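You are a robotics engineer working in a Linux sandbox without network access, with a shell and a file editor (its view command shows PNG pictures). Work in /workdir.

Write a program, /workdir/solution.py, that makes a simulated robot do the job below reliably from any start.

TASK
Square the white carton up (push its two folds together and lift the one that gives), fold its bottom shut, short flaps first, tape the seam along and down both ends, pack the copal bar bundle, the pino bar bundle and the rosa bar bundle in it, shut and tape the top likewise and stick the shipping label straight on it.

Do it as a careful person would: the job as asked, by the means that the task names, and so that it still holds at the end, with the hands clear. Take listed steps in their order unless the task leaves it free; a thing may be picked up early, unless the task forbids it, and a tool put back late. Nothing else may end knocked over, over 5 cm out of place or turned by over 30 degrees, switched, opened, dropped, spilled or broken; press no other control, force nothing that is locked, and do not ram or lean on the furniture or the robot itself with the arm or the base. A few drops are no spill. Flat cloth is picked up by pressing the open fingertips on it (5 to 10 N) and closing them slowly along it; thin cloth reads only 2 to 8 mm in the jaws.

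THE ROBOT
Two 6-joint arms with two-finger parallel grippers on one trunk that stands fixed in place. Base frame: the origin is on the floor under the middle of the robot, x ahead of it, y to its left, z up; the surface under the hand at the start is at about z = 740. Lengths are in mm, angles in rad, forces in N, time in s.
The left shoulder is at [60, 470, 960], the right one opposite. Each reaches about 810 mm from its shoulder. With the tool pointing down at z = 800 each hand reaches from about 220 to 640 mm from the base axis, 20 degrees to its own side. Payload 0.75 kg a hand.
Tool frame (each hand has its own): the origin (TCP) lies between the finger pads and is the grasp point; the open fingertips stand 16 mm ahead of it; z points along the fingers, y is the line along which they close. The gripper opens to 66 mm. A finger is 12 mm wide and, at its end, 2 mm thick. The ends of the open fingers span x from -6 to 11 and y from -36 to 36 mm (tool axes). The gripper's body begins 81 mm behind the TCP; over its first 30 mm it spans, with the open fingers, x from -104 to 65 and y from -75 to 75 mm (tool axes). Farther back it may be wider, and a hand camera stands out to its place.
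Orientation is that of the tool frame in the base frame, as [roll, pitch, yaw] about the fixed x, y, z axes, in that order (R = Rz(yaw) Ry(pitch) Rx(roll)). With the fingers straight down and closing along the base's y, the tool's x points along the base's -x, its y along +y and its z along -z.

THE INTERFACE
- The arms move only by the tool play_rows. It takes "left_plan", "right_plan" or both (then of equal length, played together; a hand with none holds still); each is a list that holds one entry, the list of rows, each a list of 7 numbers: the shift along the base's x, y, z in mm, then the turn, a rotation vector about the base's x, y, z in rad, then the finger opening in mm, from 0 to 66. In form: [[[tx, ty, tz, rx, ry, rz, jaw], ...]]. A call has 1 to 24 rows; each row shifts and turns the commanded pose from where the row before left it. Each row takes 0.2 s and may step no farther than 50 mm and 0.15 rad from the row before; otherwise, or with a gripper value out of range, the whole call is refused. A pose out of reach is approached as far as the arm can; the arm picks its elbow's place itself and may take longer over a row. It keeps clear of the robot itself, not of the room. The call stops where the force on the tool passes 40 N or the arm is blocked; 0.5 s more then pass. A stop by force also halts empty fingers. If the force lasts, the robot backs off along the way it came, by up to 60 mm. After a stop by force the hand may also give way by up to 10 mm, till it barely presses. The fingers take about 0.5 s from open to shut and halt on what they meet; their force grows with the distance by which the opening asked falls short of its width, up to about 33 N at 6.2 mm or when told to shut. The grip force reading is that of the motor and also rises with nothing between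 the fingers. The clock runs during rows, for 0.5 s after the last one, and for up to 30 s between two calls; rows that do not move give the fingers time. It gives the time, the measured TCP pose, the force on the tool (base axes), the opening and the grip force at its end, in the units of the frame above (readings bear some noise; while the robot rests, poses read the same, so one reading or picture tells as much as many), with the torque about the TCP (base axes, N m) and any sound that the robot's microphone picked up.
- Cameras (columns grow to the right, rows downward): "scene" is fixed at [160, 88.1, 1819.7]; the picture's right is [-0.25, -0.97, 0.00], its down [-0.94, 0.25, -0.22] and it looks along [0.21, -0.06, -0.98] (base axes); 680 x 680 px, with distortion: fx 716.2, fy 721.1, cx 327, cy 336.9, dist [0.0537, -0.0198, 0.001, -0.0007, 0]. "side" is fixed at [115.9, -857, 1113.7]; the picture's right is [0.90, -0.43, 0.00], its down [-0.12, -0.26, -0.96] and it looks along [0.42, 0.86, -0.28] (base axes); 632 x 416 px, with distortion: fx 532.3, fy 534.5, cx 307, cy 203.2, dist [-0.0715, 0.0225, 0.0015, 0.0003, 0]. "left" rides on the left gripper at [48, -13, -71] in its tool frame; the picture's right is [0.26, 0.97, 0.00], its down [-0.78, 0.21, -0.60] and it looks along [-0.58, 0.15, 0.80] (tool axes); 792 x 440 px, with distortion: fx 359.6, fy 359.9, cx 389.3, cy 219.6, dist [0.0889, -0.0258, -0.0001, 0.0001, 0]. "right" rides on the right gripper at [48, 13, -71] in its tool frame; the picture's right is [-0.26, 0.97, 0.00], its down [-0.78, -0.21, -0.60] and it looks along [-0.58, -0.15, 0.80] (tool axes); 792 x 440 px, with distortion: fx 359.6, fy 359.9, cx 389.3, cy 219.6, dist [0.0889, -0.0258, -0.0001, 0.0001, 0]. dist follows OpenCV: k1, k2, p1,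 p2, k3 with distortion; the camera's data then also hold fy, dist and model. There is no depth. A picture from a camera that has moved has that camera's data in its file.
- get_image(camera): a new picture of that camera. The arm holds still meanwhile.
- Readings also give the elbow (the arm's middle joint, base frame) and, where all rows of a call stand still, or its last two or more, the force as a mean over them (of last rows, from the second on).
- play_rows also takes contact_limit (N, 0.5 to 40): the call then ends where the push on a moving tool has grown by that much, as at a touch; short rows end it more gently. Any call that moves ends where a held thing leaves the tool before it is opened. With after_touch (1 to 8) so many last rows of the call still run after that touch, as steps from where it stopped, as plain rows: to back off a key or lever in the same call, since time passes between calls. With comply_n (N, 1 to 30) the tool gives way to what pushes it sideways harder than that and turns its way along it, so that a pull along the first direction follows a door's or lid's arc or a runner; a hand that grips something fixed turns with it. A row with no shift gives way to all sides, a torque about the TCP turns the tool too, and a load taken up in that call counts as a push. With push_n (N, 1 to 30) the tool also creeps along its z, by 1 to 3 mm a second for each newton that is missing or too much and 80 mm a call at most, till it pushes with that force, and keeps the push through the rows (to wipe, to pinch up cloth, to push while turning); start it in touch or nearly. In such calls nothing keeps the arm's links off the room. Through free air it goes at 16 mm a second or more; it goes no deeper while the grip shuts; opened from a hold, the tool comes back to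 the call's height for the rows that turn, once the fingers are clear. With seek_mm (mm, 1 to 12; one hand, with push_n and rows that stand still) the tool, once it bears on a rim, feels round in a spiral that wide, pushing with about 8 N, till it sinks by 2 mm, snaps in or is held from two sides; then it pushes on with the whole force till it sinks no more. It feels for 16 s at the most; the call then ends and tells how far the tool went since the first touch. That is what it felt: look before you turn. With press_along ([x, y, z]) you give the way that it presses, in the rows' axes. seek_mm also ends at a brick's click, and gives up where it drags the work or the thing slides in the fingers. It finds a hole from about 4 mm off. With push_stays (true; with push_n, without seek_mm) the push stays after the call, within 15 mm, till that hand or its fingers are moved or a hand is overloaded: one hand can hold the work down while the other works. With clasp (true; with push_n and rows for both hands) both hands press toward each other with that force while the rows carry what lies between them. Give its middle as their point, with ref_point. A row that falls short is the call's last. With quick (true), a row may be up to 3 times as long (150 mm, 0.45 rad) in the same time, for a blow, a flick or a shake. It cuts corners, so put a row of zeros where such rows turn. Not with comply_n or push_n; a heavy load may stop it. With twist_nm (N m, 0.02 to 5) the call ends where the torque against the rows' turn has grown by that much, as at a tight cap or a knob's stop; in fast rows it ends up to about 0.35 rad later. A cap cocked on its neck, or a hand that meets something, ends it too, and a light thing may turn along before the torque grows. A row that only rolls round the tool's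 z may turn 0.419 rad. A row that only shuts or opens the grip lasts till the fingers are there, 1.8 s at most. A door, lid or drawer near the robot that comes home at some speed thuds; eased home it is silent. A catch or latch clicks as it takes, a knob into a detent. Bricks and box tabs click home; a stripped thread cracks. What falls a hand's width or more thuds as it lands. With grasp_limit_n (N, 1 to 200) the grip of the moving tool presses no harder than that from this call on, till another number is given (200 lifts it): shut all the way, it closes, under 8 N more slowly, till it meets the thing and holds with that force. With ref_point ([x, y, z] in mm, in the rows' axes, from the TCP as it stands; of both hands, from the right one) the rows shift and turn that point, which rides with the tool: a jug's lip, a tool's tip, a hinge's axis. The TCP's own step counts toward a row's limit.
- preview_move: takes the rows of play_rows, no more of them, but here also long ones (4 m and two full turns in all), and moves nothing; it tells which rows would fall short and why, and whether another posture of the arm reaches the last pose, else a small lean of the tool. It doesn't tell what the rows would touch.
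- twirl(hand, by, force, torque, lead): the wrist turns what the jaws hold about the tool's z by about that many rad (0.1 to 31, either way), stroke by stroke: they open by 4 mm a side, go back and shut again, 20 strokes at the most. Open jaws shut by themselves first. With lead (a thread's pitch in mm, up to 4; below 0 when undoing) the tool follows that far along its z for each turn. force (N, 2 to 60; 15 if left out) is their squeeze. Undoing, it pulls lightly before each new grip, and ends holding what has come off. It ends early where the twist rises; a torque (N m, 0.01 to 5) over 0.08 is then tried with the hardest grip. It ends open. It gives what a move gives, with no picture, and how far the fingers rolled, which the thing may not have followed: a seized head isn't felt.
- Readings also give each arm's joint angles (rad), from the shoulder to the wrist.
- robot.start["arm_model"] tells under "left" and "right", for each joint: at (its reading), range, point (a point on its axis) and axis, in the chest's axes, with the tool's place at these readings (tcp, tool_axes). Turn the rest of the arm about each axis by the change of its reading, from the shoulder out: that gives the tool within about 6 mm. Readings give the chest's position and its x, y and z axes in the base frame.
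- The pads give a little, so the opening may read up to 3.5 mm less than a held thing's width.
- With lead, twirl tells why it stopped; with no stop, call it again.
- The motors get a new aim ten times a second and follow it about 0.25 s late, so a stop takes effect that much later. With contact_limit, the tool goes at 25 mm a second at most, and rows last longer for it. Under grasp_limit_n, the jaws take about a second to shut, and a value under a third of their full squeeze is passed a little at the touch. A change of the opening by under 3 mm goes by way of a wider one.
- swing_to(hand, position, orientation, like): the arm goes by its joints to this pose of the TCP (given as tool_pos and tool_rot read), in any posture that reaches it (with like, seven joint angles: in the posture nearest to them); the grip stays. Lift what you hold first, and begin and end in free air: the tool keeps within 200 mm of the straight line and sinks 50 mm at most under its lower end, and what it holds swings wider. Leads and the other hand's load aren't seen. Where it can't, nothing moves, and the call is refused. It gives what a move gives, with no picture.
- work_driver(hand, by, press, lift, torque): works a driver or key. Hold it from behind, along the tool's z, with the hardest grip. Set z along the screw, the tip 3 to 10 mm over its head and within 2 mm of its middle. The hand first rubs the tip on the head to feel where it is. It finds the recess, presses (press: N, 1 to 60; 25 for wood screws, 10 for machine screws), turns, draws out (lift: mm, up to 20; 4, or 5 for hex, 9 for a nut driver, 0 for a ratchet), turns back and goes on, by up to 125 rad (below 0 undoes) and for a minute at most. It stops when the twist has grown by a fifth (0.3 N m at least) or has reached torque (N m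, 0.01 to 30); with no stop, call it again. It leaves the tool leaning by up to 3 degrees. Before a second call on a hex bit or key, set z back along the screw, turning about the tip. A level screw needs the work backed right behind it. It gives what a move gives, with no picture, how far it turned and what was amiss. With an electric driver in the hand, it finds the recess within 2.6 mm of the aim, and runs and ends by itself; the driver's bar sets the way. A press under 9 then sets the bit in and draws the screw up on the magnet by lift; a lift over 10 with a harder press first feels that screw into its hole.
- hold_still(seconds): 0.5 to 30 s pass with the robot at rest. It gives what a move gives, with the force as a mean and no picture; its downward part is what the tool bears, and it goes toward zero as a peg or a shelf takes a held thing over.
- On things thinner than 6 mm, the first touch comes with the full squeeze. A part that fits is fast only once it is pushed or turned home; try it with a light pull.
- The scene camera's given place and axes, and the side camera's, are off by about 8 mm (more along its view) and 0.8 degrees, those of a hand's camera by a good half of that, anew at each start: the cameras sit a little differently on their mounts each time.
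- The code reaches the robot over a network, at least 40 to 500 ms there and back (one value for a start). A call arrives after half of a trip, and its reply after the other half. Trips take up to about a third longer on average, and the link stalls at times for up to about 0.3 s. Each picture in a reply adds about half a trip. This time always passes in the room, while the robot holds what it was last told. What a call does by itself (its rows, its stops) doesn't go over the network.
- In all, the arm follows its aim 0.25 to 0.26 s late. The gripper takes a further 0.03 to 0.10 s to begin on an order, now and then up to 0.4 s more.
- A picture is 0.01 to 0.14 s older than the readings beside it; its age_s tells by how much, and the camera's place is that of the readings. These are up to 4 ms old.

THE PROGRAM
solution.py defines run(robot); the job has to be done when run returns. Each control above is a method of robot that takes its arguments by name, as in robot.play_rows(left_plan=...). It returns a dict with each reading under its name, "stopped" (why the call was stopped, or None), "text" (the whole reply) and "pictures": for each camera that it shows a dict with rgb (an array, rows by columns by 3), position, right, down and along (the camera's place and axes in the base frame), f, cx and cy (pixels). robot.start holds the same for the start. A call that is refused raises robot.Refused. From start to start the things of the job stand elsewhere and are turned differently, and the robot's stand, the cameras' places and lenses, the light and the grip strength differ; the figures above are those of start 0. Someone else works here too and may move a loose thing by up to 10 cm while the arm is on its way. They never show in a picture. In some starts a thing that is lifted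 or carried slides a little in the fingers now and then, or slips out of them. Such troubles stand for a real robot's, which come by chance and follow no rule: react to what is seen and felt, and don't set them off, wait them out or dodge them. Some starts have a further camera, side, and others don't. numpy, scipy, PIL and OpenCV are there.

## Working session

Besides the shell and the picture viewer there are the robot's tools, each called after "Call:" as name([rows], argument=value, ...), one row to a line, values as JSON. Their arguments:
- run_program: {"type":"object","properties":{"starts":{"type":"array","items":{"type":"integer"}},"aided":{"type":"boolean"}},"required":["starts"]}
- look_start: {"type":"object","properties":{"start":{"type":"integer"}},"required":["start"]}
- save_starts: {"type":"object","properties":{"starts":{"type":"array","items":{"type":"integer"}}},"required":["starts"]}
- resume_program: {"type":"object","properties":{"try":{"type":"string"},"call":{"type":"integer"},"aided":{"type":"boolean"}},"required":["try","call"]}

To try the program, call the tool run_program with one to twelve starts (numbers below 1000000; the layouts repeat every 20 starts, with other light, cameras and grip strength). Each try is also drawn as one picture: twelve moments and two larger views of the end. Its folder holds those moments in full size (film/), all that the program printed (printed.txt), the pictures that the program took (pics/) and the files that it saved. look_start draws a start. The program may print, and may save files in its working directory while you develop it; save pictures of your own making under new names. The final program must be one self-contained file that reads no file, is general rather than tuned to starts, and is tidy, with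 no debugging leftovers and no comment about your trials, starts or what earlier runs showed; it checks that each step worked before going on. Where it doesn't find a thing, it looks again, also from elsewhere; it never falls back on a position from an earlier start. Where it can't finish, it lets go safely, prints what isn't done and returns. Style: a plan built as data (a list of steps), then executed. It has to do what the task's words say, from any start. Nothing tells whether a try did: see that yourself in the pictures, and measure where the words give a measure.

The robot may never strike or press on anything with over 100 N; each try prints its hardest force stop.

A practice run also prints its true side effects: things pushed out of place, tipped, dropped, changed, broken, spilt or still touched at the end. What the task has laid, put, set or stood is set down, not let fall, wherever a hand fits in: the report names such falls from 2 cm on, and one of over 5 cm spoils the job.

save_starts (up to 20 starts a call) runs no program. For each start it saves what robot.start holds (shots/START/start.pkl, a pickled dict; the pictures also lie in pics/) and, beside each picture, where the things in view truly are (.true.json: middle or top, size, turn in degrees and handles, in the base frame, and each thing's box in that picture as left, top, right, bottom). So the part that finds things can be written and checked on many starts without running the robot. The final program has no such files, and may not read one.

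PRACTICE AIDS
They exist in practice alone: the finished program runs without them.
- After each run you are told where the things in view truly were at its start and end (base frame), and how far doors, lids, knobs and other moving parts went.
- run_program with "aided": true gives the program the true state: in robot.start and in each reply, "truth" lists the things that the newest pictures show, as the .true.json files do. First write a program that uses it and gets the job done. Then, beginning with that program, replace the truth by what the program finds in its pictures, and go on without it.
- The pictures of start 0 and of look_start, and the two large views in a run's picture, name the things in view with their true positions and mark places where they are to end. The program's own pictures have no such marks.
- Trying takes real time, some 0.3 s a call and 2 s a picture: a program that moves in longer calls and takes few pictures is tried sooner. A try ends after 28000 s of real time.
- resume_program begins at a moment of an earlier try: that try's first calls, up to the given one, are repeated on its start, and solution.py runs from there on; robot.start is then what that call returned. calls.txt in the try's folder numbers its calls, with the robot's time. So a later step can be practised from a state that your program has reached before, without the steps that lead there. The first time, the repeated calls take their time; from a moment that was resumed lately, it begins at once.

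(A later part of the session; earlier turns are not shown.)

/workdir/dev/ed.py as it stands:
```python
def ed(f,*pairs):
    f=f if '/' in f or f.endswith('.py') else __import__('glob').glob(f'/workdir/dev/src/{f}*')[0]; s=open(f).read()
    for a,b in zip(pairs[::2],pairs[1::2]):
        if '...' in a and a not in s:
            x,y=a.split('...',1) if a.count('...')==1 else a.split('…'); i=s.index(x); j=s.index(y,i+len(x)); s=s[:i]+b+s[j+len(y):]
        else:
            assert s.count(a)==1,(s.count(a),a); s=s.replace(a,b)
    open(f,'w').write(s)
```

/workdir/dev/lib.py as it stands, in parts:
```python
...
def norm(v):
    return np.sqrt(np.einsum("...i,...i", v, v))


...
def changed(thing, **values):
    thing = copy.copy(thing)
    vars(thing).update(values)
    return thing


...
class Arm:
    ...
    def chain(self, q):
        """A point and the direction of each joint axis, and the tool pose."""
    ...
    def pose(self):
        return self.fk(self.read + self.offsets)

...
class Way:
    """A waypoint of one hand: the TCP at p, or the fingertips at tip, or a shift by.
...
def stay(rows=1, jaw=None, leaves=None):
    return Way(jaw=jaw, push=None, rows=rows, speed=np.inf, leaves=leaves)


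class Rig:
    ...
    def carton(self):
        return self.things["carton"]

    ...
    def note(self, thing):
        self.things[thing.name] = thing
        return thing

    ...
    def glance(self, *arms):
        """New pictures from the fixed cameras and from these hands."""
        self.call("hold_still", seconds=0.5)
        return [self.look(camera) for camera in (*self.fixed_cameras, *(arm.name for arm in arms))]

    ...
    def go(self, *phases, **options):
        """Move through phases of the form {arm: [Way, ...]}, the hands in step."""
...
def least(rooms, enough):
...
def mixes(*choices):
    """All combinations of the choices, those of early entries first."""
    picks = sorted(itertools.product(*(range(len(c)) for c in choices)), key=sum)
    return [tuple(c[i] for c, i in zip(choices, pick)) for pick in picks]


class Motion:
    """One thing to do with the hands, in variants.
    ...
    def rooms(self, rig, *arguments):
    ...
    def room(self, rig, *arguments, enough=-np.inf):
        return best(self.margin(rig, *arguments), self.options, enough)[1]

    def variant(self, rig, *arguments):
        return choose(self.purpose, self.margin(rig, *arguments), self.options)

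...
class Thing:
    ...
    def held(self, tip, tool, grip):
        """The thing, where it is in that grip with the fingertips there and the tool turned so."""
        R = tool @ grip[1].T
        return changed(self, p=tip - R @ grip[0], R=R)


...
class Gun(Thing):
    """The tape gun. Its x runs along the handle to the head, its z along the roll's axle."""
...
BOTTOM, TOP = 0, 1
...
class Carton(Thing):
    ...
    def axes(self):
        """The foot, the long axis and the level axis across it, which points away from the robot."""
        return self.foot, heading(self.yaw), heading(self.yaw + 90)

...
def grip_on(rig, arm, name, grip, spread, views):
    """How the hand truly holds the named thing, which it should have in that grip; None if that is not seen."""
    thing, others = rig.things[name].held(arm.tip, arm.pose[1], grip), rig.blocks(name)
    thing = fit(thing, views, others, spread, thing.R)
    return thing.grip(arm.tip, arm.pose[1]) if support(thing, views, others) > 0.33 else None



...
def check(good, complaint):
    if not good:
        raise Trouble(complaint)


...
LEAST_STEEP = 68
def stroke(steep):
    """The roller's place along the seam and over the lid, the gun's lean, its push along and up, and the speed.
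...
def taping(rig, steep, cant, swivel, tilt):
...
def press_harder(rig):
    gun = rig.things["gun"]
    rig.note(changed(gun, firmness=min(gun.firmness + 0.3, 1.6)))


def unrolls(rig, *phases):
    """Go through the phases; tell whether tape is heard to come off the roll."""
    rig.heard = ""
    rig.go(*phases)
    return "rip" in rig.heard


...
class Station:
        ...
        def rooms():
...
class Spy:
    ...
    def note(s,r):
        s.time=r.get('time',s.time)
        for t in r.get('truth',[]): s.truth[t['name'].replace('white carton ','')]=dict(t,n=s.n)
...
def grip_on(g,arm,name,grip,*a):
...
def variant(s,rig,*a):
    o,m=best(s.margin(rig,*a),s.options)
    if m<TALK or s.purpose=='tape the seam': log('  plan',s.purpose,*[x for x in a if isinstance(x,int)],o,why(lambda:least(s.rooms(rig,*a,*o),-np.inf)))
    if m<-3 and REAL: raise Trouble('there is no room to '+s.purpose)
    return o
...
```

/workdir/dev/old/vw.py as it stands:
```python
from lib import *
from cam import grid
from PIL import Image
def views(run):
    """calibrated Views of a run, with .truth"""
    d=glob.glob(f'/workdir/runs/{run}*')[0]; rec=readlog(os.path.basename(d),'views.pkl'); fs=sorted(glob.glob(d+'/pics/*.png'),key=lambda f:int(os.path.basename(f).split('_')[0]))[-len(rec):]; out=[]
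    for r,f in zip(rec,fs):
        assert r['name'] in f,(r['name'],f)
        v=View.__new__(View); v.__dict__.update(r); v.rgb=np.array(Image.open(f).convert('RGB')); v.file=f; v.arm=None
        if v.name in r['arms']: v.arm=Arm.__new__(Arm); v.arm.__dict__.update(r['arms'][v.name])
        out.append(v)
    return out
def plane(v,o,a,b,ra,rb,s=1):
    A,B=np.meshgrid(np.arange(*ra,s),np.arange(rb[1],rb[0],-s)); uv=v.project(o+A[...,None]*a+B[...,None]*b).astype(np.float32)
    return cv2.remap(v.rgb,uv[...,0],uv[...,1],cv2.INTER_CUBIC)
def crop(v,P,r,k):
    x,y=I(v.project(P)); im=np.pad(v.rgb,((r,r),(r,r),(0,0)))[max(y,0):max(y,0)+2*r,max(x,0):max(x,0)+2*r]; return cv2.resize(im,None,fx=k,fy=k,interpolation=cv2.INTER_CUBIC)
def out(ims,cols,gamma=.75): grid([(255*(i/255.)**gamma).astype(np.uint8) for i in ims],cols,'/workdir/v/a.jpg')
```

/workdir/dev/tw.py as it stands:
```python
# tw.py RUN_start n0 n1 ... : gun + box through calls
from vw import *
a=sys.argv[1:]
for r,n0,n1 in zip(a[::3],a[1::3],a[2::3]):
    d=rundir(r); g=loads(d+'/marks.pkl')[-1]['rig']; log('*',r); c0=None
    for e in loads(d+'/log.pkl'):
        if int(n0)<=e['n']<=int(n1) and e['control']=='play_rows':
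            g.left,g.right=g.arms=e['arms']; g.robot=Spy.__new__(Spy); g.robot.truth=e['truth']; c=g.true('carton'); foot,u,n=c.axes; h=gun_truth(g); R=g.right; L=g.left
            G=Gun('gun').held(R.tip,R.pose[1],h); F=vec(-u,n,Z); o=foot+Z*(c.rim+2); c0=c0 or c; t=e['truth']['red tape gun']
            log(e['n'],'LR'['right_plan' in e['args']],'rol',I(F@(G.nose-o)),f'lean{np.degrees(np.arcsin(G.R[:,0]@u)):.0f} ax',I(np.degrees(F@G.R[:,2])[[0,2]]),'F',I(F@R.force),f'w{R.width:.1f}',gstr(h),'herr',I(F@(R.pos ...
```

```bash
cd /workdir/dev; export OMP_NUM_THREADS=1; cat > tw2 <<'E'
#!/bin/sh
python3 tw.py $1 $2 $3 | grep -v " L rol" | sed 's/ L \[.*\] *\([~S]*\)$/ \1/; s/ ax \[[^]]*\]//; s/ herr .* o[0-9]*//; s/ \[[-0-9 ]*\]\/[0-9.]*\// /; s/ R rol//'
E
chmod +x tw2; ./tw2 079_86 262 276; ./tw2 079_86 210 231
```

```text
* 079_86
262 [130 4 -42] lean72 F [6 4 -5] w23.2 5.2/t-1 
263 [126 6 -40] lean72 F [7 4 -5] w23.2 4.8/t-1 
264 [120 6 -41] lean72 F [7 4 -6] w23.2 4.7/t-1 
265 [120 4 -45] lean71 F [10 4 -5] w23.2 5.2/t-1 ~
266 [121 3 -56] lean70 F [7 1 -4] w23.2 5.9/t-0 
267 [120 4 -63] lean70 F [6 0 -2] w23.6 5.8/t1 
268 [119 3 -68] lean71 F [5 -1 -3] w23.6 5.3/t1 
269 [120 2 -64] lean61 F [6 4 -4] w23.6 5.6/t0 
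270 [122 3 -60] lean52 F [4 4 -4] w23.2 5.7/t0 
271 [125 2 -56] lean43 F [4 4 -4] w23.2 5.6/t0 
272 [128 0 -52] lean34 F [3 3 -4] w23.2 5.2/t1 
273 [127 4 -50] lean26 F [4 4 -3] w23.2 5.2/t1 
274 [134 3 -46] lean18 F [5 3 -2] w23.2 5.2/t1 
275 [136 3 -46] lean17 F [5 4 -2] w23.2 5.9/t1 
276 [159 7 -38] lean10 F [3 4 -2] w22.8 4.3/t-2 
* 079_86
210 [-141 -2 -50] lean-53 F [4 -2 -4] w21.7 -0.7/t-0 
211 [-129 1 -49] lean-53 F [-5 4 -6] w21.7 -1.2/t-1 
212 [-123 1 -52] lean-52 F [-3 0 -5] w22.0 -2.4/t-1 
213 [-122 0 -60] lean-52 F [-1 -3 -4] w22.4 -5.0/t-1 
214 [-122 3 -55] lean-55 F [2 -4 -5] w22.8 -5.8/t1 
215 [-122 6 -46] lean-59 F [3 -4 -4] w22.8 -6.2/t1 
216 [-122 2 -41] lean-60 F [1 -4 -4] w22.8 -6.6/t-0 ~
217 [-122 1 -35] lean-62 F [1 -3 -4] w22.8 -6.5/t0 
218 [-122 3 -22] lean-61 F [-2 -1 -7] w22.8 -7.1/t-0 
219 [-122 3 -11] lean-62 F [-6 2 -5] w22.8 -6.6/t0 
220 [-120 4 0] lean-62 F [-6 3 -5] w22.8 -6.4/t0 
221 [-118 2 2] lean-58 F [-7 4 -5] w22.8 -7.0/t0 
222 [-120 5 6] lean-49 F [-6 4 -4] w22.8 -6.8/t0 
223 [-121 1 10] lean-41 F [-6 4 -3] w22.8 -6.8/t-0 
224 [-119 4 13] lean-33 F [-4 4 -3] w22.8 -6.8/t-0 
225 [-115 6 15] lean-26 F [-4 4 -3] w22.8 -6.0/t1 
226 [-111 11 13] lean-19 F [-3 3 -3] w22.8 -5.9/t4 
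227 [-99 1 12] lean-16 F [-3 4 -3] w22.0 -2.3/t-2 
228 [-92 1 13] lean-17 F [-3 4 1] w21.7 -0.2/t-3 ~
229 [-89 7 12] lean-17 F [-3 4 4] w22.0 1.2/t1 
230 [-70 3 13] lean-17 F [-3 3 3] w22.0 1.9/t-3 ~
231 [-55 2 12] lean-16 F [-3 5 3] w22.0 1.9/t-3 ~
```

```bash
cd /workdir/dev; export OMP_NUM_THREADS=1
python3 - <<'E'
from ed import ed
ed('65','''def stroke(steep):...(180, 55, 5, 0, 0, 100)))
''','''def stroke(first, steep):
    """The roller's place along the seam and over the lid, the gun's lean, its push along and up, and the speed.

    The steeper the gun points at a wall, the less the push pries the jaws open. At speed 0 it dwells.
    """
    def dab(up):
        return (116, up, steep, -10, 0, 25), (116, up, steep, -10, 0, 0)

    return (((-150, 30, 5, 0, 0, 100),),
            ((-150, 30, 5, 0, 0, 100), (-136, -46, first, 0, 0, 100)),
            ((-115, -46, first, 8, 0, 30), (-115, -46, first, 8, 0, 0), (-116, -30, -65, 7, 2, 25),
             (-116, -12, -69, 8, 2, 25)),
            ((-116, 12, -69, 8, 2, 25), (-116, 30, -66, 6, 2, 25), (-110, 34, -48, 4, 2, 30),
             (-101, 30, -28, 3, 1, 30), (-93, 20, -18, 2, 0, 30), (-93, 10, -15, 0, -7, 30)),
            ((-50, 10, -12, 3, -7, 40),),
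            ((20, 10, -12, 2, -7, 50), (90, 8, 25, 2, -7, 50), (110, 8, 35, 2, -6, 25), (128, 8, 55, 0, 0, 30),
             (131, -11, steep, 0, 0, 30), *dab(-11),
             (127, -15, steep, 0, 0, 30), (124, -22, steep, 0, 0, 30),   # off the wall's rim again
             *dab(-22), *dab(-30), *dab(-37)),
            ((115, -42, 40, -5, 0, 40), (116, -42, 24, -4, 0, 40)),
            ((160, -30, 10, 0, 0, 80), (180, 55, 5, 0, 0, 100)))
''','''@Motion("tape the seam", (0, 3, -3, 5, -5), (-60, -45), (48, 40))''','''@Motion("tape the seam", (0, 3, -3, 5), (-60, -45), (48, 40), makeshift=lambda cant, *_: cant != 0)''',
'''            count = int(max(norm(d[:2]) / (0.2 * b[5]), abs(d[2]) / 5, norm(d[3:5]) / 2)) + 1
''','''            count = int(max(norm(d[:2]) / (0.2 * b[5]), abs(d[2]) / 5, norm(d[3:5]) / 2)) + 1 if b[5] else 4
''','    stages = stroke(steep)\n','    stages = stroke(-55 if carton.upper == TOP else -65, steep)   # the roll has to clear the bench\n',
'yield from stretches[:3]','yield from stretches[:4]','yield from stretches[3:]','yield from stretches[4:]',
'''    gun = rig.things["gun"]
    rig.note(changed(gun, firmness=min(gun.firmness + 0.3, 1.6)))
''','''    gun = rig.things["gun"]
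    if not gun.pries:
        rig.note(changed(gun, firmness=min(gun.firmness + 0.25, 1.5)))
''','''    steep = next((lean for lean in (78, 75, 72)...Way(by=60 * Z + 100 * Y)]})
''','''    steep = next((lean for lean in (78, 72) if taping.room(rig, lean, enough=6) > 6), LEAST_STEEP)
    (left, right), variant = rig.arms, (steep, *taping.variant(rig, steep))
    rig.go(next(taping.phases(rig, *variant)), {left: [Way(push=-22 * Z)]})
    hold, width = grip_on(rig, right, "gun", Gun.hold, (5, 1, 5, 3, 4, 0.6), rig.glance(*rig.arms)), right.width
    check(hold, "the gun does not hang as it should")
    rig.note(changed(rig.things["gun"], hold=hold))
    for _ in range(3):
        _, lower, stick, climb, roll, *rest = taping.phases(rig, *variant)
        again = {right: [Way(by=15 * rig.carton.axes[1]), lower[right][-2]]}
        sticks = unrolls(rig, again if right.push.any() else lower, stick)
        gun = rig.note(changed(rig.things["gun"], pries=right.width > width + 0.8))
        if sticks or gun.pries:
            break
        press_harder(rig)
    rig.go(climb)
    for _ in range(2):
        lag = gun.held(right.tip, right.pose[1], hold).nose - rig.things["gun"].nose
        if norm(lag) > 20 or right.width > width + 0.8:   # caught under the flaps' ends
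            rig.go({right: [Way(by=35 * Z, speed=30), stay(2), changed(climb[right][-2], speed=40), stay()]})
    check(unrolls(rig, roll), "the tape does not stick")
    rig.go({left: [Way(by=25 * Z, speed=90)]}, *rest, {left: [Way(by=30 * Z), Way(by=60 * Z + 100 * Y)]})
    rig.note(changed(rig.things["gun"], pries=gun.pries))
''')
ed('40','''    side = 1       ''','''    pries = False                                # whether pressing it on pries the jaws open
    side = 1       ''')
ed('35','''    Put before a function that yields its phases, whose last arguments are picked from the choices.
    """

    def __init__(self, purpose, *choices, touches=()):
        self.purpose, self.options, self.touches = purpose, mixes(*choices), touches
''','''    Put before a function that yields its phases, whose last arguments are picked from the choices.
    A makeshift variant counts as tight, however much room it has.
    """

    def __init__(self, purpose, *choices, touches=(), makeshift=lambda *option: False):
        self.purpose, self.options, self.touches, self.makeshift = purpose, mixes(*choices), touches, makeshift
''','''        return lambda option, enough: least(self.rooms(rig, *arguments, *option), enough)
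''','''        def of(option, enough):
            most = 3 if self.makeshift(*option) else np.inf
            return least(itertools.chain([most], self.rooms(rig, *arguments, *option)), enough)

        return of
''')
E
./mk.py; grep -v heard ../runs/078_start86/out.txt | sed -n '/^=16 /,/=18 bring #419/p' | cut -c1-190;  ./vw.py 078_86 372 401 n=carton cols=6 s=260 r=260
```

```text
23 12:29
=16 bring #344 758s
choose work [368 -92 -62] m11 2s
see carton #351 [359 -95 -60] k-90 z113 o88 f[89 90 89 90] s[7,2,2] moved[-9 -3 2] err[1 -3 -1 0 -1 -1 -1 -1 0]
see carton #358 [366 -91 -61] k-90 z113 o88 f[89 90 89 90] s[7,2,2] moved[-2 1 1] err[1 -2 -1 0 -1 -1 -1 -2 0]
see carton #365 [367 -90 -61] k-89 z114 o89 f[88 90 89 90] s[7,7,7] moved[1 1 0] err[1 -1 0 0 0 -2 -1 -1 0]
=17 turn_over #365 792s [366 -89 -61] k-90 z114 o89 f[90 91 90 90]
see carton #373 [367 -91 -61] k-89 z113 o88 f[88 90 89 90] s[7,7,7] moved[0 -1 0] err[1 -2 -1 0 -1 -2 -1 -2 0]
choose work [347 -82 -62] m5 1s
LOST carton #401 [0,2,2,2,2,2,2,2,2,1,1,1] [368 -89 -77] k90 z50 o89 f[1 0 -4 10]
!! Could not turn the carton over: the carton is not to be seen.
see carton #410 [404 -240 -68] k89 z49 o89 f[-2 1 -1 5] s[1,7,7] moved[37 -149 8] err[0 -3 -2 0 0 -3 1 0 -1]
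=17 turn_over #410 874s [404 -237 -68] k90 z50 o89 f[1 0 -1 6]
=18 bring #410 874s
choose work [329 -136 -50] m-4 51s
!! Could not place the carton to pack it: there is no room for the carton.
see carton #419 [404 -237 -68] k89 z49 o88 f[-4 0 -1 5] s[7,7,7] moved[0 2 0] err[0 0 -1 0 -1 -5 0 0 -1]
=18 bring #419 920s
```

View /workdir/v/a.jpg

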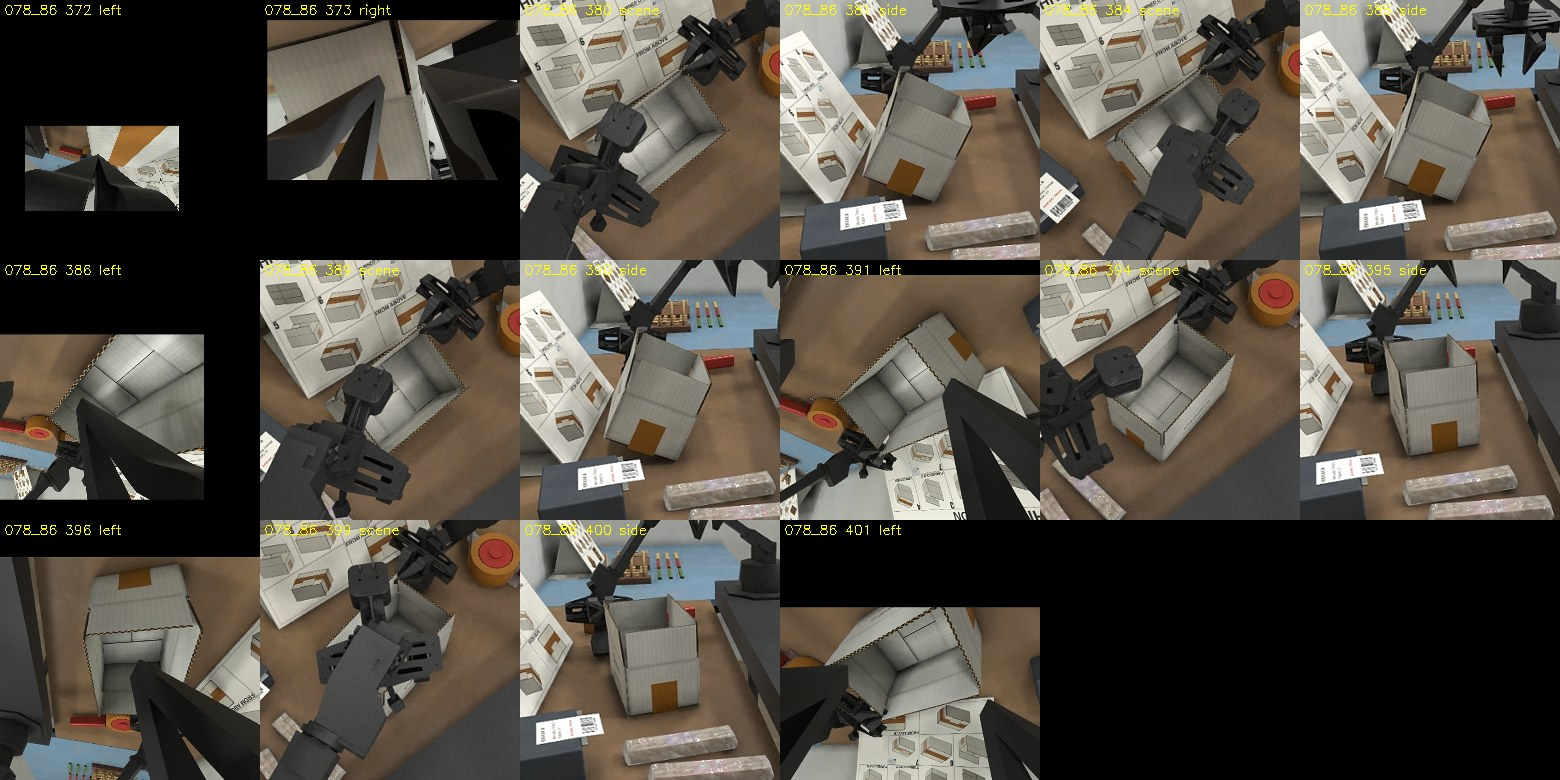

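```bash
cd /workdir/dev; sed -n '1,/^@Motion("look/p' src/45_sight.py; sed -n '/^@Motion("turn/,$p' src/60_carton.py
```

```text
# ---------------------------------------------------------------- seeing

CELL = 4.0
BENCH_GRID = np.stack(np.meshgrid(np.arange(100, 900, CELL), np.arange(-820, 560, CELL), TABLE,
                                  indexing="ij"), -1)[:, :, 0]


def white_of(views):
    """The colour in which a camera shows white card; if that is overexposed, the bench tells it."""
    points = BENCH_GRID[50:160:2, 90:280:2]
    pixels = 1.0 + np.concatenate([v.rgb[tuple(v.pixels(points[v.shows(points)]).astype(int))] for v in views])
    brownest = np.argsort(pixels[:, 0] / pixels[:, 2])[int(0.65 * len(pixels)):int(0.9 * len(pixels))]
    white = np.median(pixels[brownest], 0) / (0.57, 0.46, 0.363)
    card = pixels[norm(pixels / white - 1) < 0.2]
    return np.median(card, 0) if len(card) > 200 and white.max() < 245 else white


def evidence(views, points, paints, screens=()):
    """From 1 where all the views show the points in those colours to -1 where they show others."""
    votes, weights = 0, 0.02
    for view in views:
        weight = view.shows(points, screens) * unit(view.p - points)[..., 2] ** 2
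        votes = votes + weight * (2 * view.painted(points, paints) - 1)
        weights = weights + weight
    return votes / weights


def sightings(thing, views, others, within=2000):
    """Yield the thing, placed where its marks and a rim of bare bench fit the views best, then next best."""
    marks = thing.marks
    cells = int(max(norm(mark.p[:2]) + norm(mark.half) for mark in marks) / CELL) + 6
    near = np.abs(BENCH_GRID - thing.foot) < within + cells * CELL
    grid = BENCH_GRID[near[:, 0, 0]][:, near[0, :, 1]]
    taken = np.any([block.distance(grid) < 12 for block in others], 0)
    maps = [np.where(taken, -float(paints != "bench"), evidence(views, grid + Z * height, paints, others))
            for height, paints in [(mark.p[2], mark.paints) for mark in marks] + [(0, "bench")]]
    patch = np.stack(np.mgrid[-cells:cells + 1, -cells:cells + 1, :1], -1)[:, :, 0] * CELL
    scores = []
    for yaw in thing.yaws:
        gaps = [mark.distance(patch @ level(yaw) + Z * mark.p[2]) for mark in marks]
        shapes = [gap < 1 for gap in gaps] + [np.abs(np.min(gaps, 0) - 14) < 6]
        *inside, rim = (cv2.filter2D(m, -1, shape / shape.sum(), borderType=cv2.BORDER_CONSTANT)
                        for m, shape in zip(maps, shapes))
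        scores.append(np.mean(inside, 0) + np.min(inside, 0) + rim)
    scores = vec(scores)
    for _ in range(4):
        k, i, j = np.unravel_index(scores.argmax(), scores.shape)
        yield thing.placed(*grid[i, j, :2], thing.yaws[k])
        alike = np.abs(wrap(vec(thing.yaws) - thing.yaws[k], 360)) < 50
        scores[alike[:, None, None] & (norm(grid - grid[i, j]) < 60)] = -np.inf


def outline_profiles(parts, view, others, reach):
    """Look across the parts' outline, wherever the view shows it, for edges within reach.

    Gives for each point its part, its place in that part, the direction across the outline,
    the offsets that were looked at, how much like an edge each is, and the size of a pixel.
    """
    rows = vec([[i, *row] for i, part in enumerate(parts) for row in part.outline((view.p - part.p) @ part.R)])
    index, local = rows[:, 0].astype(int), rows[:, 1:4]
    points = on_parts(parts, index, local)
    out = unit(np.cross(on_parts(parts, index, local + rows[:, 4:]) - points, points - view.p))
    out *= np.sign(((points - on_parts(parts, index, 0 * local)) * out).sum(1))[:, None]
    depth, rays = norm(points - view.p), unit(points + 2.5 * out - view.p)
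    seen = view.shows(points, others)
    for i, part in enumerate(parts):
        alike = vec([15 if other.paints == part.paints else -8 for other in parts])
        seen &= (index == i) | (part.depth(view.p, rays) > depth + alike[index])
    index, local, points, out, pixel = (a[seen] for a in (index, local, points, out, depth / view.K[0, 0]))
    step = np.maximum(0.8 * pixel, reach / 22)
    offsets = np.outer(step, np.arange(-24, 25))
    line = points[:, None] + offsets[..., None] * out[:, None]
    colour, own = view.colours(line), view.painted(line, "")
    for paints in {part.paints for part in parts}:
        some = np.isin(index, [i for i, part in enumerate(parts) if part.paints == paints])
        own[some] = view.painted(line[some], paints)
    change = norm(colour[:, 4:-2] - colour[:, 2:-4]) + 1e-6
    peak = (change / ndimage.maximum_filter1d(change, 7, axis=1)) ** 6
    edge = peak * change**2 / (change**2 + 0.08**2) * own[:, :-6] * np.where(own[:, 6:], 0.4, 1)
    return index, local, out, offsets[:, 3:-3], edge, pixel


def on_parts(parts, index, local):
    p, R = vec([part.p for part in parts]), vec([part.R for part in parts])
    return p[index] + np.einsum("nij,nj->ni", R[index], local)


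def outline_edges(thing, views, others, reach):
    parts = thing.blocks()
    return [np.concatenate(column) for column in zip(*(outline_profiles(parts, v, others, reach) for v in views))]


def confirmed(thing, views, others, slack=1.5):
    """For each point of the thing's outline in each view, whether there is an edge."""
    *_, offsets, edge, pixel = outline_edges(thing, views, others, 0)
    return (edge * (np.abs(offsets) < slack + pixel[:, None])).max(1) > 0.2


def support(thing, views, others):
    """The share of the thing's outline along which the views show an edge."""
    edges = confirmed(thing, views, others)
    return edges.sum() / (len(edges) + 8)


def likeliest(things, views, others):
    """The one of the things whose outline explains the most edges and misses the fewest."""
    return max(things, key=lambda thing: (confirmed(thing, views, others, 3) - 0.5).sum())


def fit(thing, views, others, spread, axes=np.eye(3), reaches=(24, 12, 6, 4)):
    """The thing, nudged till its outline lies on the edges in the views.

    spread tells how far its shift (3), turn (3) and shape (5) may be off.
    """
    spread = np.pad(vec(spread), (0, 11 - len(spread)))
    freedoms = np.diag(spread)[spread > 0]
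    x = np.zeros(len(freedoms))
    for reach in reaches:
        index, local, out, offsets, edge, pixel = outline_edges(thing.nudged(x @ freedoms, axes), views, others, reach)
        here, *moved = (on_parts(thing.nudged(y @ freedoms, axes).blocks(), index, local)
                        for y in (x, *(x + 0.01 * np.eye(len(x)))))
        J = np.stack([((points - here) * out).sum(1) / 0.01 for points in moved], 1)
        dx = 0 * x
        for blur in reach * np.geomspace(0.6, 0.25, 8):
            variance = blur**2 + 0.5 * pixel**2
            odds = edge * np.exp(-(offsets - (J @ dx)[:, None]) ** 2 / (2 * variance[:, None])) + 1e-9
            weight = 0.3 * odds.sum(1) / (odds.sum(1) + 0.6) / variance
            found = (odds * offsets).sum(1) / odds.sum(1)
            dx = np.linalg.solve(J.T @ (J * weight[:, None]) + np.eye(len(x)), J.T @ (weight * found) - x)
        x += dx
    return thing.nudged(x @ freedoms, axes)


FLAP_ANGLES = np.arange(-70, 96, 1.5)


def flutes(carton, wall, views, others):
    """How clearly the views show the striped cut edge of an upper flap, for each angle that it may have."""
    parts = carton.blocks()
    flap = parts.pop(4 + 4 * carton.upper + wall)
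    middles = vec([carton.on_flap(-parts[wall].R[:, 2], angle, FLAP)[0] for angle in FLAP_ANGLES])
    points, total = middles[:, None] + np.outer(spaced(flap.half[0] - 3, 1), flap.R[:, 0]), 0
    for view in views:
        shade = np.log(view.colours(points)[..., 0])
        before, here, after = shade[:, :-8], shade[:, 4:-4], shade[:, 8:]   # the flutes are 8 mm apart
        stripes = np.abs(here - (before + after) / 2) - np.abs(after - before)
        total += np.sqrt(np.maximum((stripes * view.shows(points[:, 4:-4], others + parts)).mean(1), 0))
    return ndimage.gaussian_filter1d(total, 0.7)


def reshaped(carton, views, others):
    """The carton, fitted with its upper flaps or, if it lies, its walls at the angles that are seen."""
    if carton.stands:
        for wall in 0, 2, 1, 3:
            clearness = flutes(carton, wall, views, others)
            if clearness.max() > 0.2:
                carton = carton.folded(wall, FLAP_ANGLES[clearness.argmax()])
        return fit(carton, views, others, carton.spread)
    share = support(carton, views, others)
    if share > 0.75:
        return carton
    other = likeliest([changed(carton, opened=angle) for angle in range(2, 105, 3)], views, others)
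    other = fit(other, views, others, other.spread)
    return other if support(other, views, others) > share + 0.08 else carton


def recognise(guesses, views, others, doubted=0):
    """The first guess that fits the views, fitted; the first few are doubted, unless they fit very well."""
    found, most = None, 0.52
    for count, guess in enumerate(guesses):
        thing = fit(guess, views, others, guess.spread)
        if isinstance(thing, Carton) and (count == 0 or support(thing, views, others) > 0.3):
            thing = reshaped(thing, views, others)
        share = support(thing, views, others)
        if share > most:
            found, most = thing, share + 0.03
        if found and (share > 0.8 or count >= doubted):
            break
    return found


@Motion("look at the bench", (210, 270, 150, 340, 430, 550, 60, -100), (1070, 1020), (0, -40, 40, -90))
@Motion("turn the carton over", (0, -15, 15, -30), (26, 32), (-1, 1))
def turning(rig, swivel, slope, side):
    start, (left, right), (foot, u, n) = rig.carton, rig.arms, rig.carton.axes
    lid = foot + side * 46 * n + Z * (start.rim + 7)   # beside the tape

    def grip(dip=0):
        return start.grip(foot + 86 * u + side * SIDE * n + 20 * Z, leaning(-u, 90 - slope + dip, -Z))

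    path = {t: start.rolled(*start.p[:2], swivel * t, 180 * side * t, 2 + 4 * t) for t in fractions(20)}
    end = path[1].shifted(-6 * Z).folded(path[1].wall(u), 20)   # the inner finger pushes a short flap aside
    yield {left: [Way(tip=lid + 30 * Z, R=leaning(heading(-70), 35, -Z), jaw=0, hop=True)],
           right: [start.gripped(grip(), 50 * u + 80 * Z, jaw=26, hop=True), start.gripped(grip(), 50 * u + 40 * Z)]}
    yield {left: [Way(tip=lid + 2 * Z), Way(tip=lid - 2 * Z, push=-20 * Z, rows=3)],
           right: [start.gripped(grip(), 45 * u), stay(), start.gripped(grip(), 25 * u, speed=30),
                   start.gripped(grip(), push=-4 * u, speed=30), stay(), stay(3, jaw=0)]}
    yield {left: [Way(by=30 * Z), Way(by=80 * Z + 160 * Y)]}
    yield {right: [*(carton.brought(grip(75 * max(t - 0.8, 0))) for t, carton in path.items()), end.brought(grip(15))]}
    yield {right: [stay(3, jaw=16), Way(by=30 * Z + 8 * u, speed=80),
                   Way(by=70 * Z + 10 * u, R=end.gripped(grip(35)).R, speed=80)]}


def turn_over(rig):
    """Roll the carton over by a top flap; the left hand takes it over before the right lets go."""
    if rig.carton.upper == BOTTOM:
        *roll, let_go = approach(rig, "carton", turning)
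        before = rig.carton
        rig.go(*roll)
        if shows_tape(rig.glance(), before, before.foot + Z * before.rim, Z):
            rig.note(before)
            raise Trouble("the carton has not come along")
        take, carry = approach(rig, "carton", taking_over, PACKING.best_place(rig)[0], free=[rig.left])
        rig.go(take, let_go, {rig.right: [Way(by=60 * Z - 50 * rig.right.toward(rig.right.tip))]}, carry)
        locate(rig, "carton")
    check(rig.carton.stands and rig.carton.upper == TOP, "the carton does not stand top up")
```

```bash
cd /workdir/dev; wc -l src/*; cat src/70_plan*; free -m
```

```text
   114 src/00_head.py
    63 src/05_shapes.py
    97 src/10_arm.py
   168 src/20_cam.py
   218 src/30_rig.py
   212 src/35_room.py
   283 src/40_things.py
   230 src/45_sight.py
    82 src/50_start.py
   132 src/55_bundles.py
   198 src/60_carton.py
   360 src/65_flaps.py
   150 src/70_plan.py
  2307 total
# ---------------------------------------------------------------- where the carton is worked on

class Station:
    """A kind of work on the carton: about where the arms do it best, and the motions that it takes."""

    offsets = vec(mixes((0, 18, -18, 36, -36, 55), (0, -18, 18, -36, 36, -52, -70, -90), (0, -6, 6, -12, 12)))

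    def __init__(self, usual, motions, drifts=()):
        self.usual, self.motions = vec(usual), motions
        self.drifts = drifts   # degrees by which the carton may turn during the work

    def margin(self, rig, mover, place, enough):
        def rooms():
            yield there.carton.foot[0] - rig.bench_front - 40
            yield clearance(there.carton, rig.blocks("carton") + [STAND]) - 5
            for motion, *arguments in self.motions(there):
                yield motion.room(there, *arguments, enough=enough)
            for drift in self.drifts:
                turned = rig.supposing(rig.carton.placed(*place + drift * Z))
                spare = motion.room(turned, *arguments, enough=min(enough, 20 * enough) - AMPLE) + AMPLE
                yield max(spare, spare / 20)
            if mover:
                yield mover.room(rig, place, enough=enough - 5) + 5

        there = rig.supposing(rig.carton.placed(*place))
        return least(rooms(), enough)

    def best_place(self, rig, mover=None):
        """The place with the most room, among those that the mover can bring the carton to, and that room."""
        return best(functools.partial(self.margin, rig, mover), self.usual + self.offsets, -4)


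SQUARING = Station((395, -100, -84), lambda rig: [(squaring,), (upending, TAPING.usual)])
TAPING = Station((355, -150, -40), lambda rig: [(short_folding,), (long_folding,), (taping, LEAST_STEEP)], (-5, 3))
TURNING = Station((350, -110, -62), lambda rig: [(turning,)])
PACKING = Station((347, -100, -62), lambda rig: [(parting,), *((spreading, arm) for arm in rig.arms),
                                                 *((fetching, name, slot(rig, name))
                                                   for name in BUNDLES if name in rig.things)])
LABELLING = Station((368, -135, -55), lambda rig: [(labelling,)])


def bring(rig, station):
    """Move the carton, unless it is square and there is room for the work where it is."""
    miss = np.zeros(3)
    for attempt in range(3):
        carton = rig.carton
        room = station.margin(rig, None, carton.place, -4)
        square = not carton.stands or abs(carton.opened - 90) < (5, 6, 7)[attempt]
        if square and room > (4, 1, -3)[attempt] or carton.opened > 60 and not carton.stands:
            return
        mover = dragging if not carton.stands else carrying if np.abs(carton.folds[SHORT]).max() < 35 else clasping
        place, more = station.best_place(rig, mover)
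        if square and room > max(more - 3, -3):
            return
        check(more > -3, "there is no room for the carton")
        check(attempt < 2, "the carton does not stay where it is put")
        if attempt and mover.room(rig, place + miss) > 0:
            place = place + miss
        rig.go(*approach(rig, "carton", mover, place))
        locate(rig, "carton")
        miss = np.clip(place - rig.carton.place, -5, 5)


# ---------------------------------------------------------------- the plan

class Step:
    """What is to be done, how, and how many steps before it are to be done again if it fails."""

    def __init__(self, title, action, *arguments, back=0):
        self.title, self.action, self.arguments, self.back = title, action, arguments, back


def shutting(end):
    return [Step(f"have the tape gun ready for the {end}", return_gun),
            Step(f"place the carton to shut its {end}", bring, TAPING),
            Step(f"fold the short {end} flaps", fold_short_flaps, back=1),
            Step(f"fold the long {end} flaps", fold_long_flaps, back=2),
            Step(f"take the tape gun for the {end}", take_gun, back=4),
            Step(f"tape the {end}", tape_seam, back=5),
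            Step(f"lay the tape gun back after the {end}", return_gun),
            Step(f"check the tape on the {end}", check_tape, back=6)]


PLAN = [Step("calibrate the arms and cameras", calibrate),
        Step("find the things", survey, back=1),
        *(Step(f"lay the {name} bundle aside", make_room, name) for name in BUNDLES[::-1]),
        Step("place the flat carton", bring, SQUARING),
        Step("square the carton", square_up, back=1),
        Step("stand the carton bottom up", stand_up),
        *shutting("bottom"),
        Step("place the carton to turn it over", bring, TURNING),
        Step("turn the carton over", turn_over),
        Step("place the carton to pack it", bring, PACKING),
        Step("spread the long top flaps", spread_long_flaps, back=1),
        Step("pack the copal bundle", pack, "copal"),
        Step("pack the pino bundle", pack, "pino"),
        Step("part the packed bundles", part_bundles),
        Step("pack the rosa bundle", pack, "rosa"),
        *shutting("top"),
        Step("place the carton to label it", bring, LABELLING),
        Step("stick the label on", stick_label)]
TRIES = 4


def let_go(rig):
    """Lay down what the hands hold, and take them clear."""
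    for arm in rig.arms:
        if arm.width < 10:
            arm.carried = 0.0, Z
        rig.go({arm: [Way(jaw=None if arm.carried[0] else min(arm.width + 10, 66), rows=3),
                      Way(*within_reach(arm, arm.goal[0] + 30 * Z - 30 * arm.goal[1][:, 2], arm.goal[1]), speed=60)]},
               grasp_limit_n=200)
    lay_gun_down(rig)
    rig.park(*rig.arms)


def attempt(rig, title, action, *arguments):
    try:
        action(rig, *arguments)
    except Trouble as trouble:
        print(f"Could not {title}: {trouble}.")
        return False
    return True


def recover(rig):
    any(attempt(rig, "take the hands clear", let_go) for _ in range(TRIES))
    if rig.bare is not None:
        attempt(rig, "find the carton again", locate, "carton")


def execute(rig, index=0):
    failures = collections.Counter()
    while index < len(PLAN):
        step = PLAN[index]
        if attempt(rig, step.title, step.action, *step.arguments):
            index += 1
            continue
        recover(rig)
        failures[step] += 1
        if failures[step] == TRIES:
            print("Not done: " + "; ".join(step.title for step in PLAN[index:]) + ".")
            return
        index -= step.back
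    if attempt(rig, "take the hands clear", let_go):
        print("The carton is packed, taped and labelled.")


def run(robot):
    execute(Rig(robot))
               total        used        free      shared  buff/cache   available
Mem:            3984         350        3508          13         376        3634
Swap:              0           0           0
```

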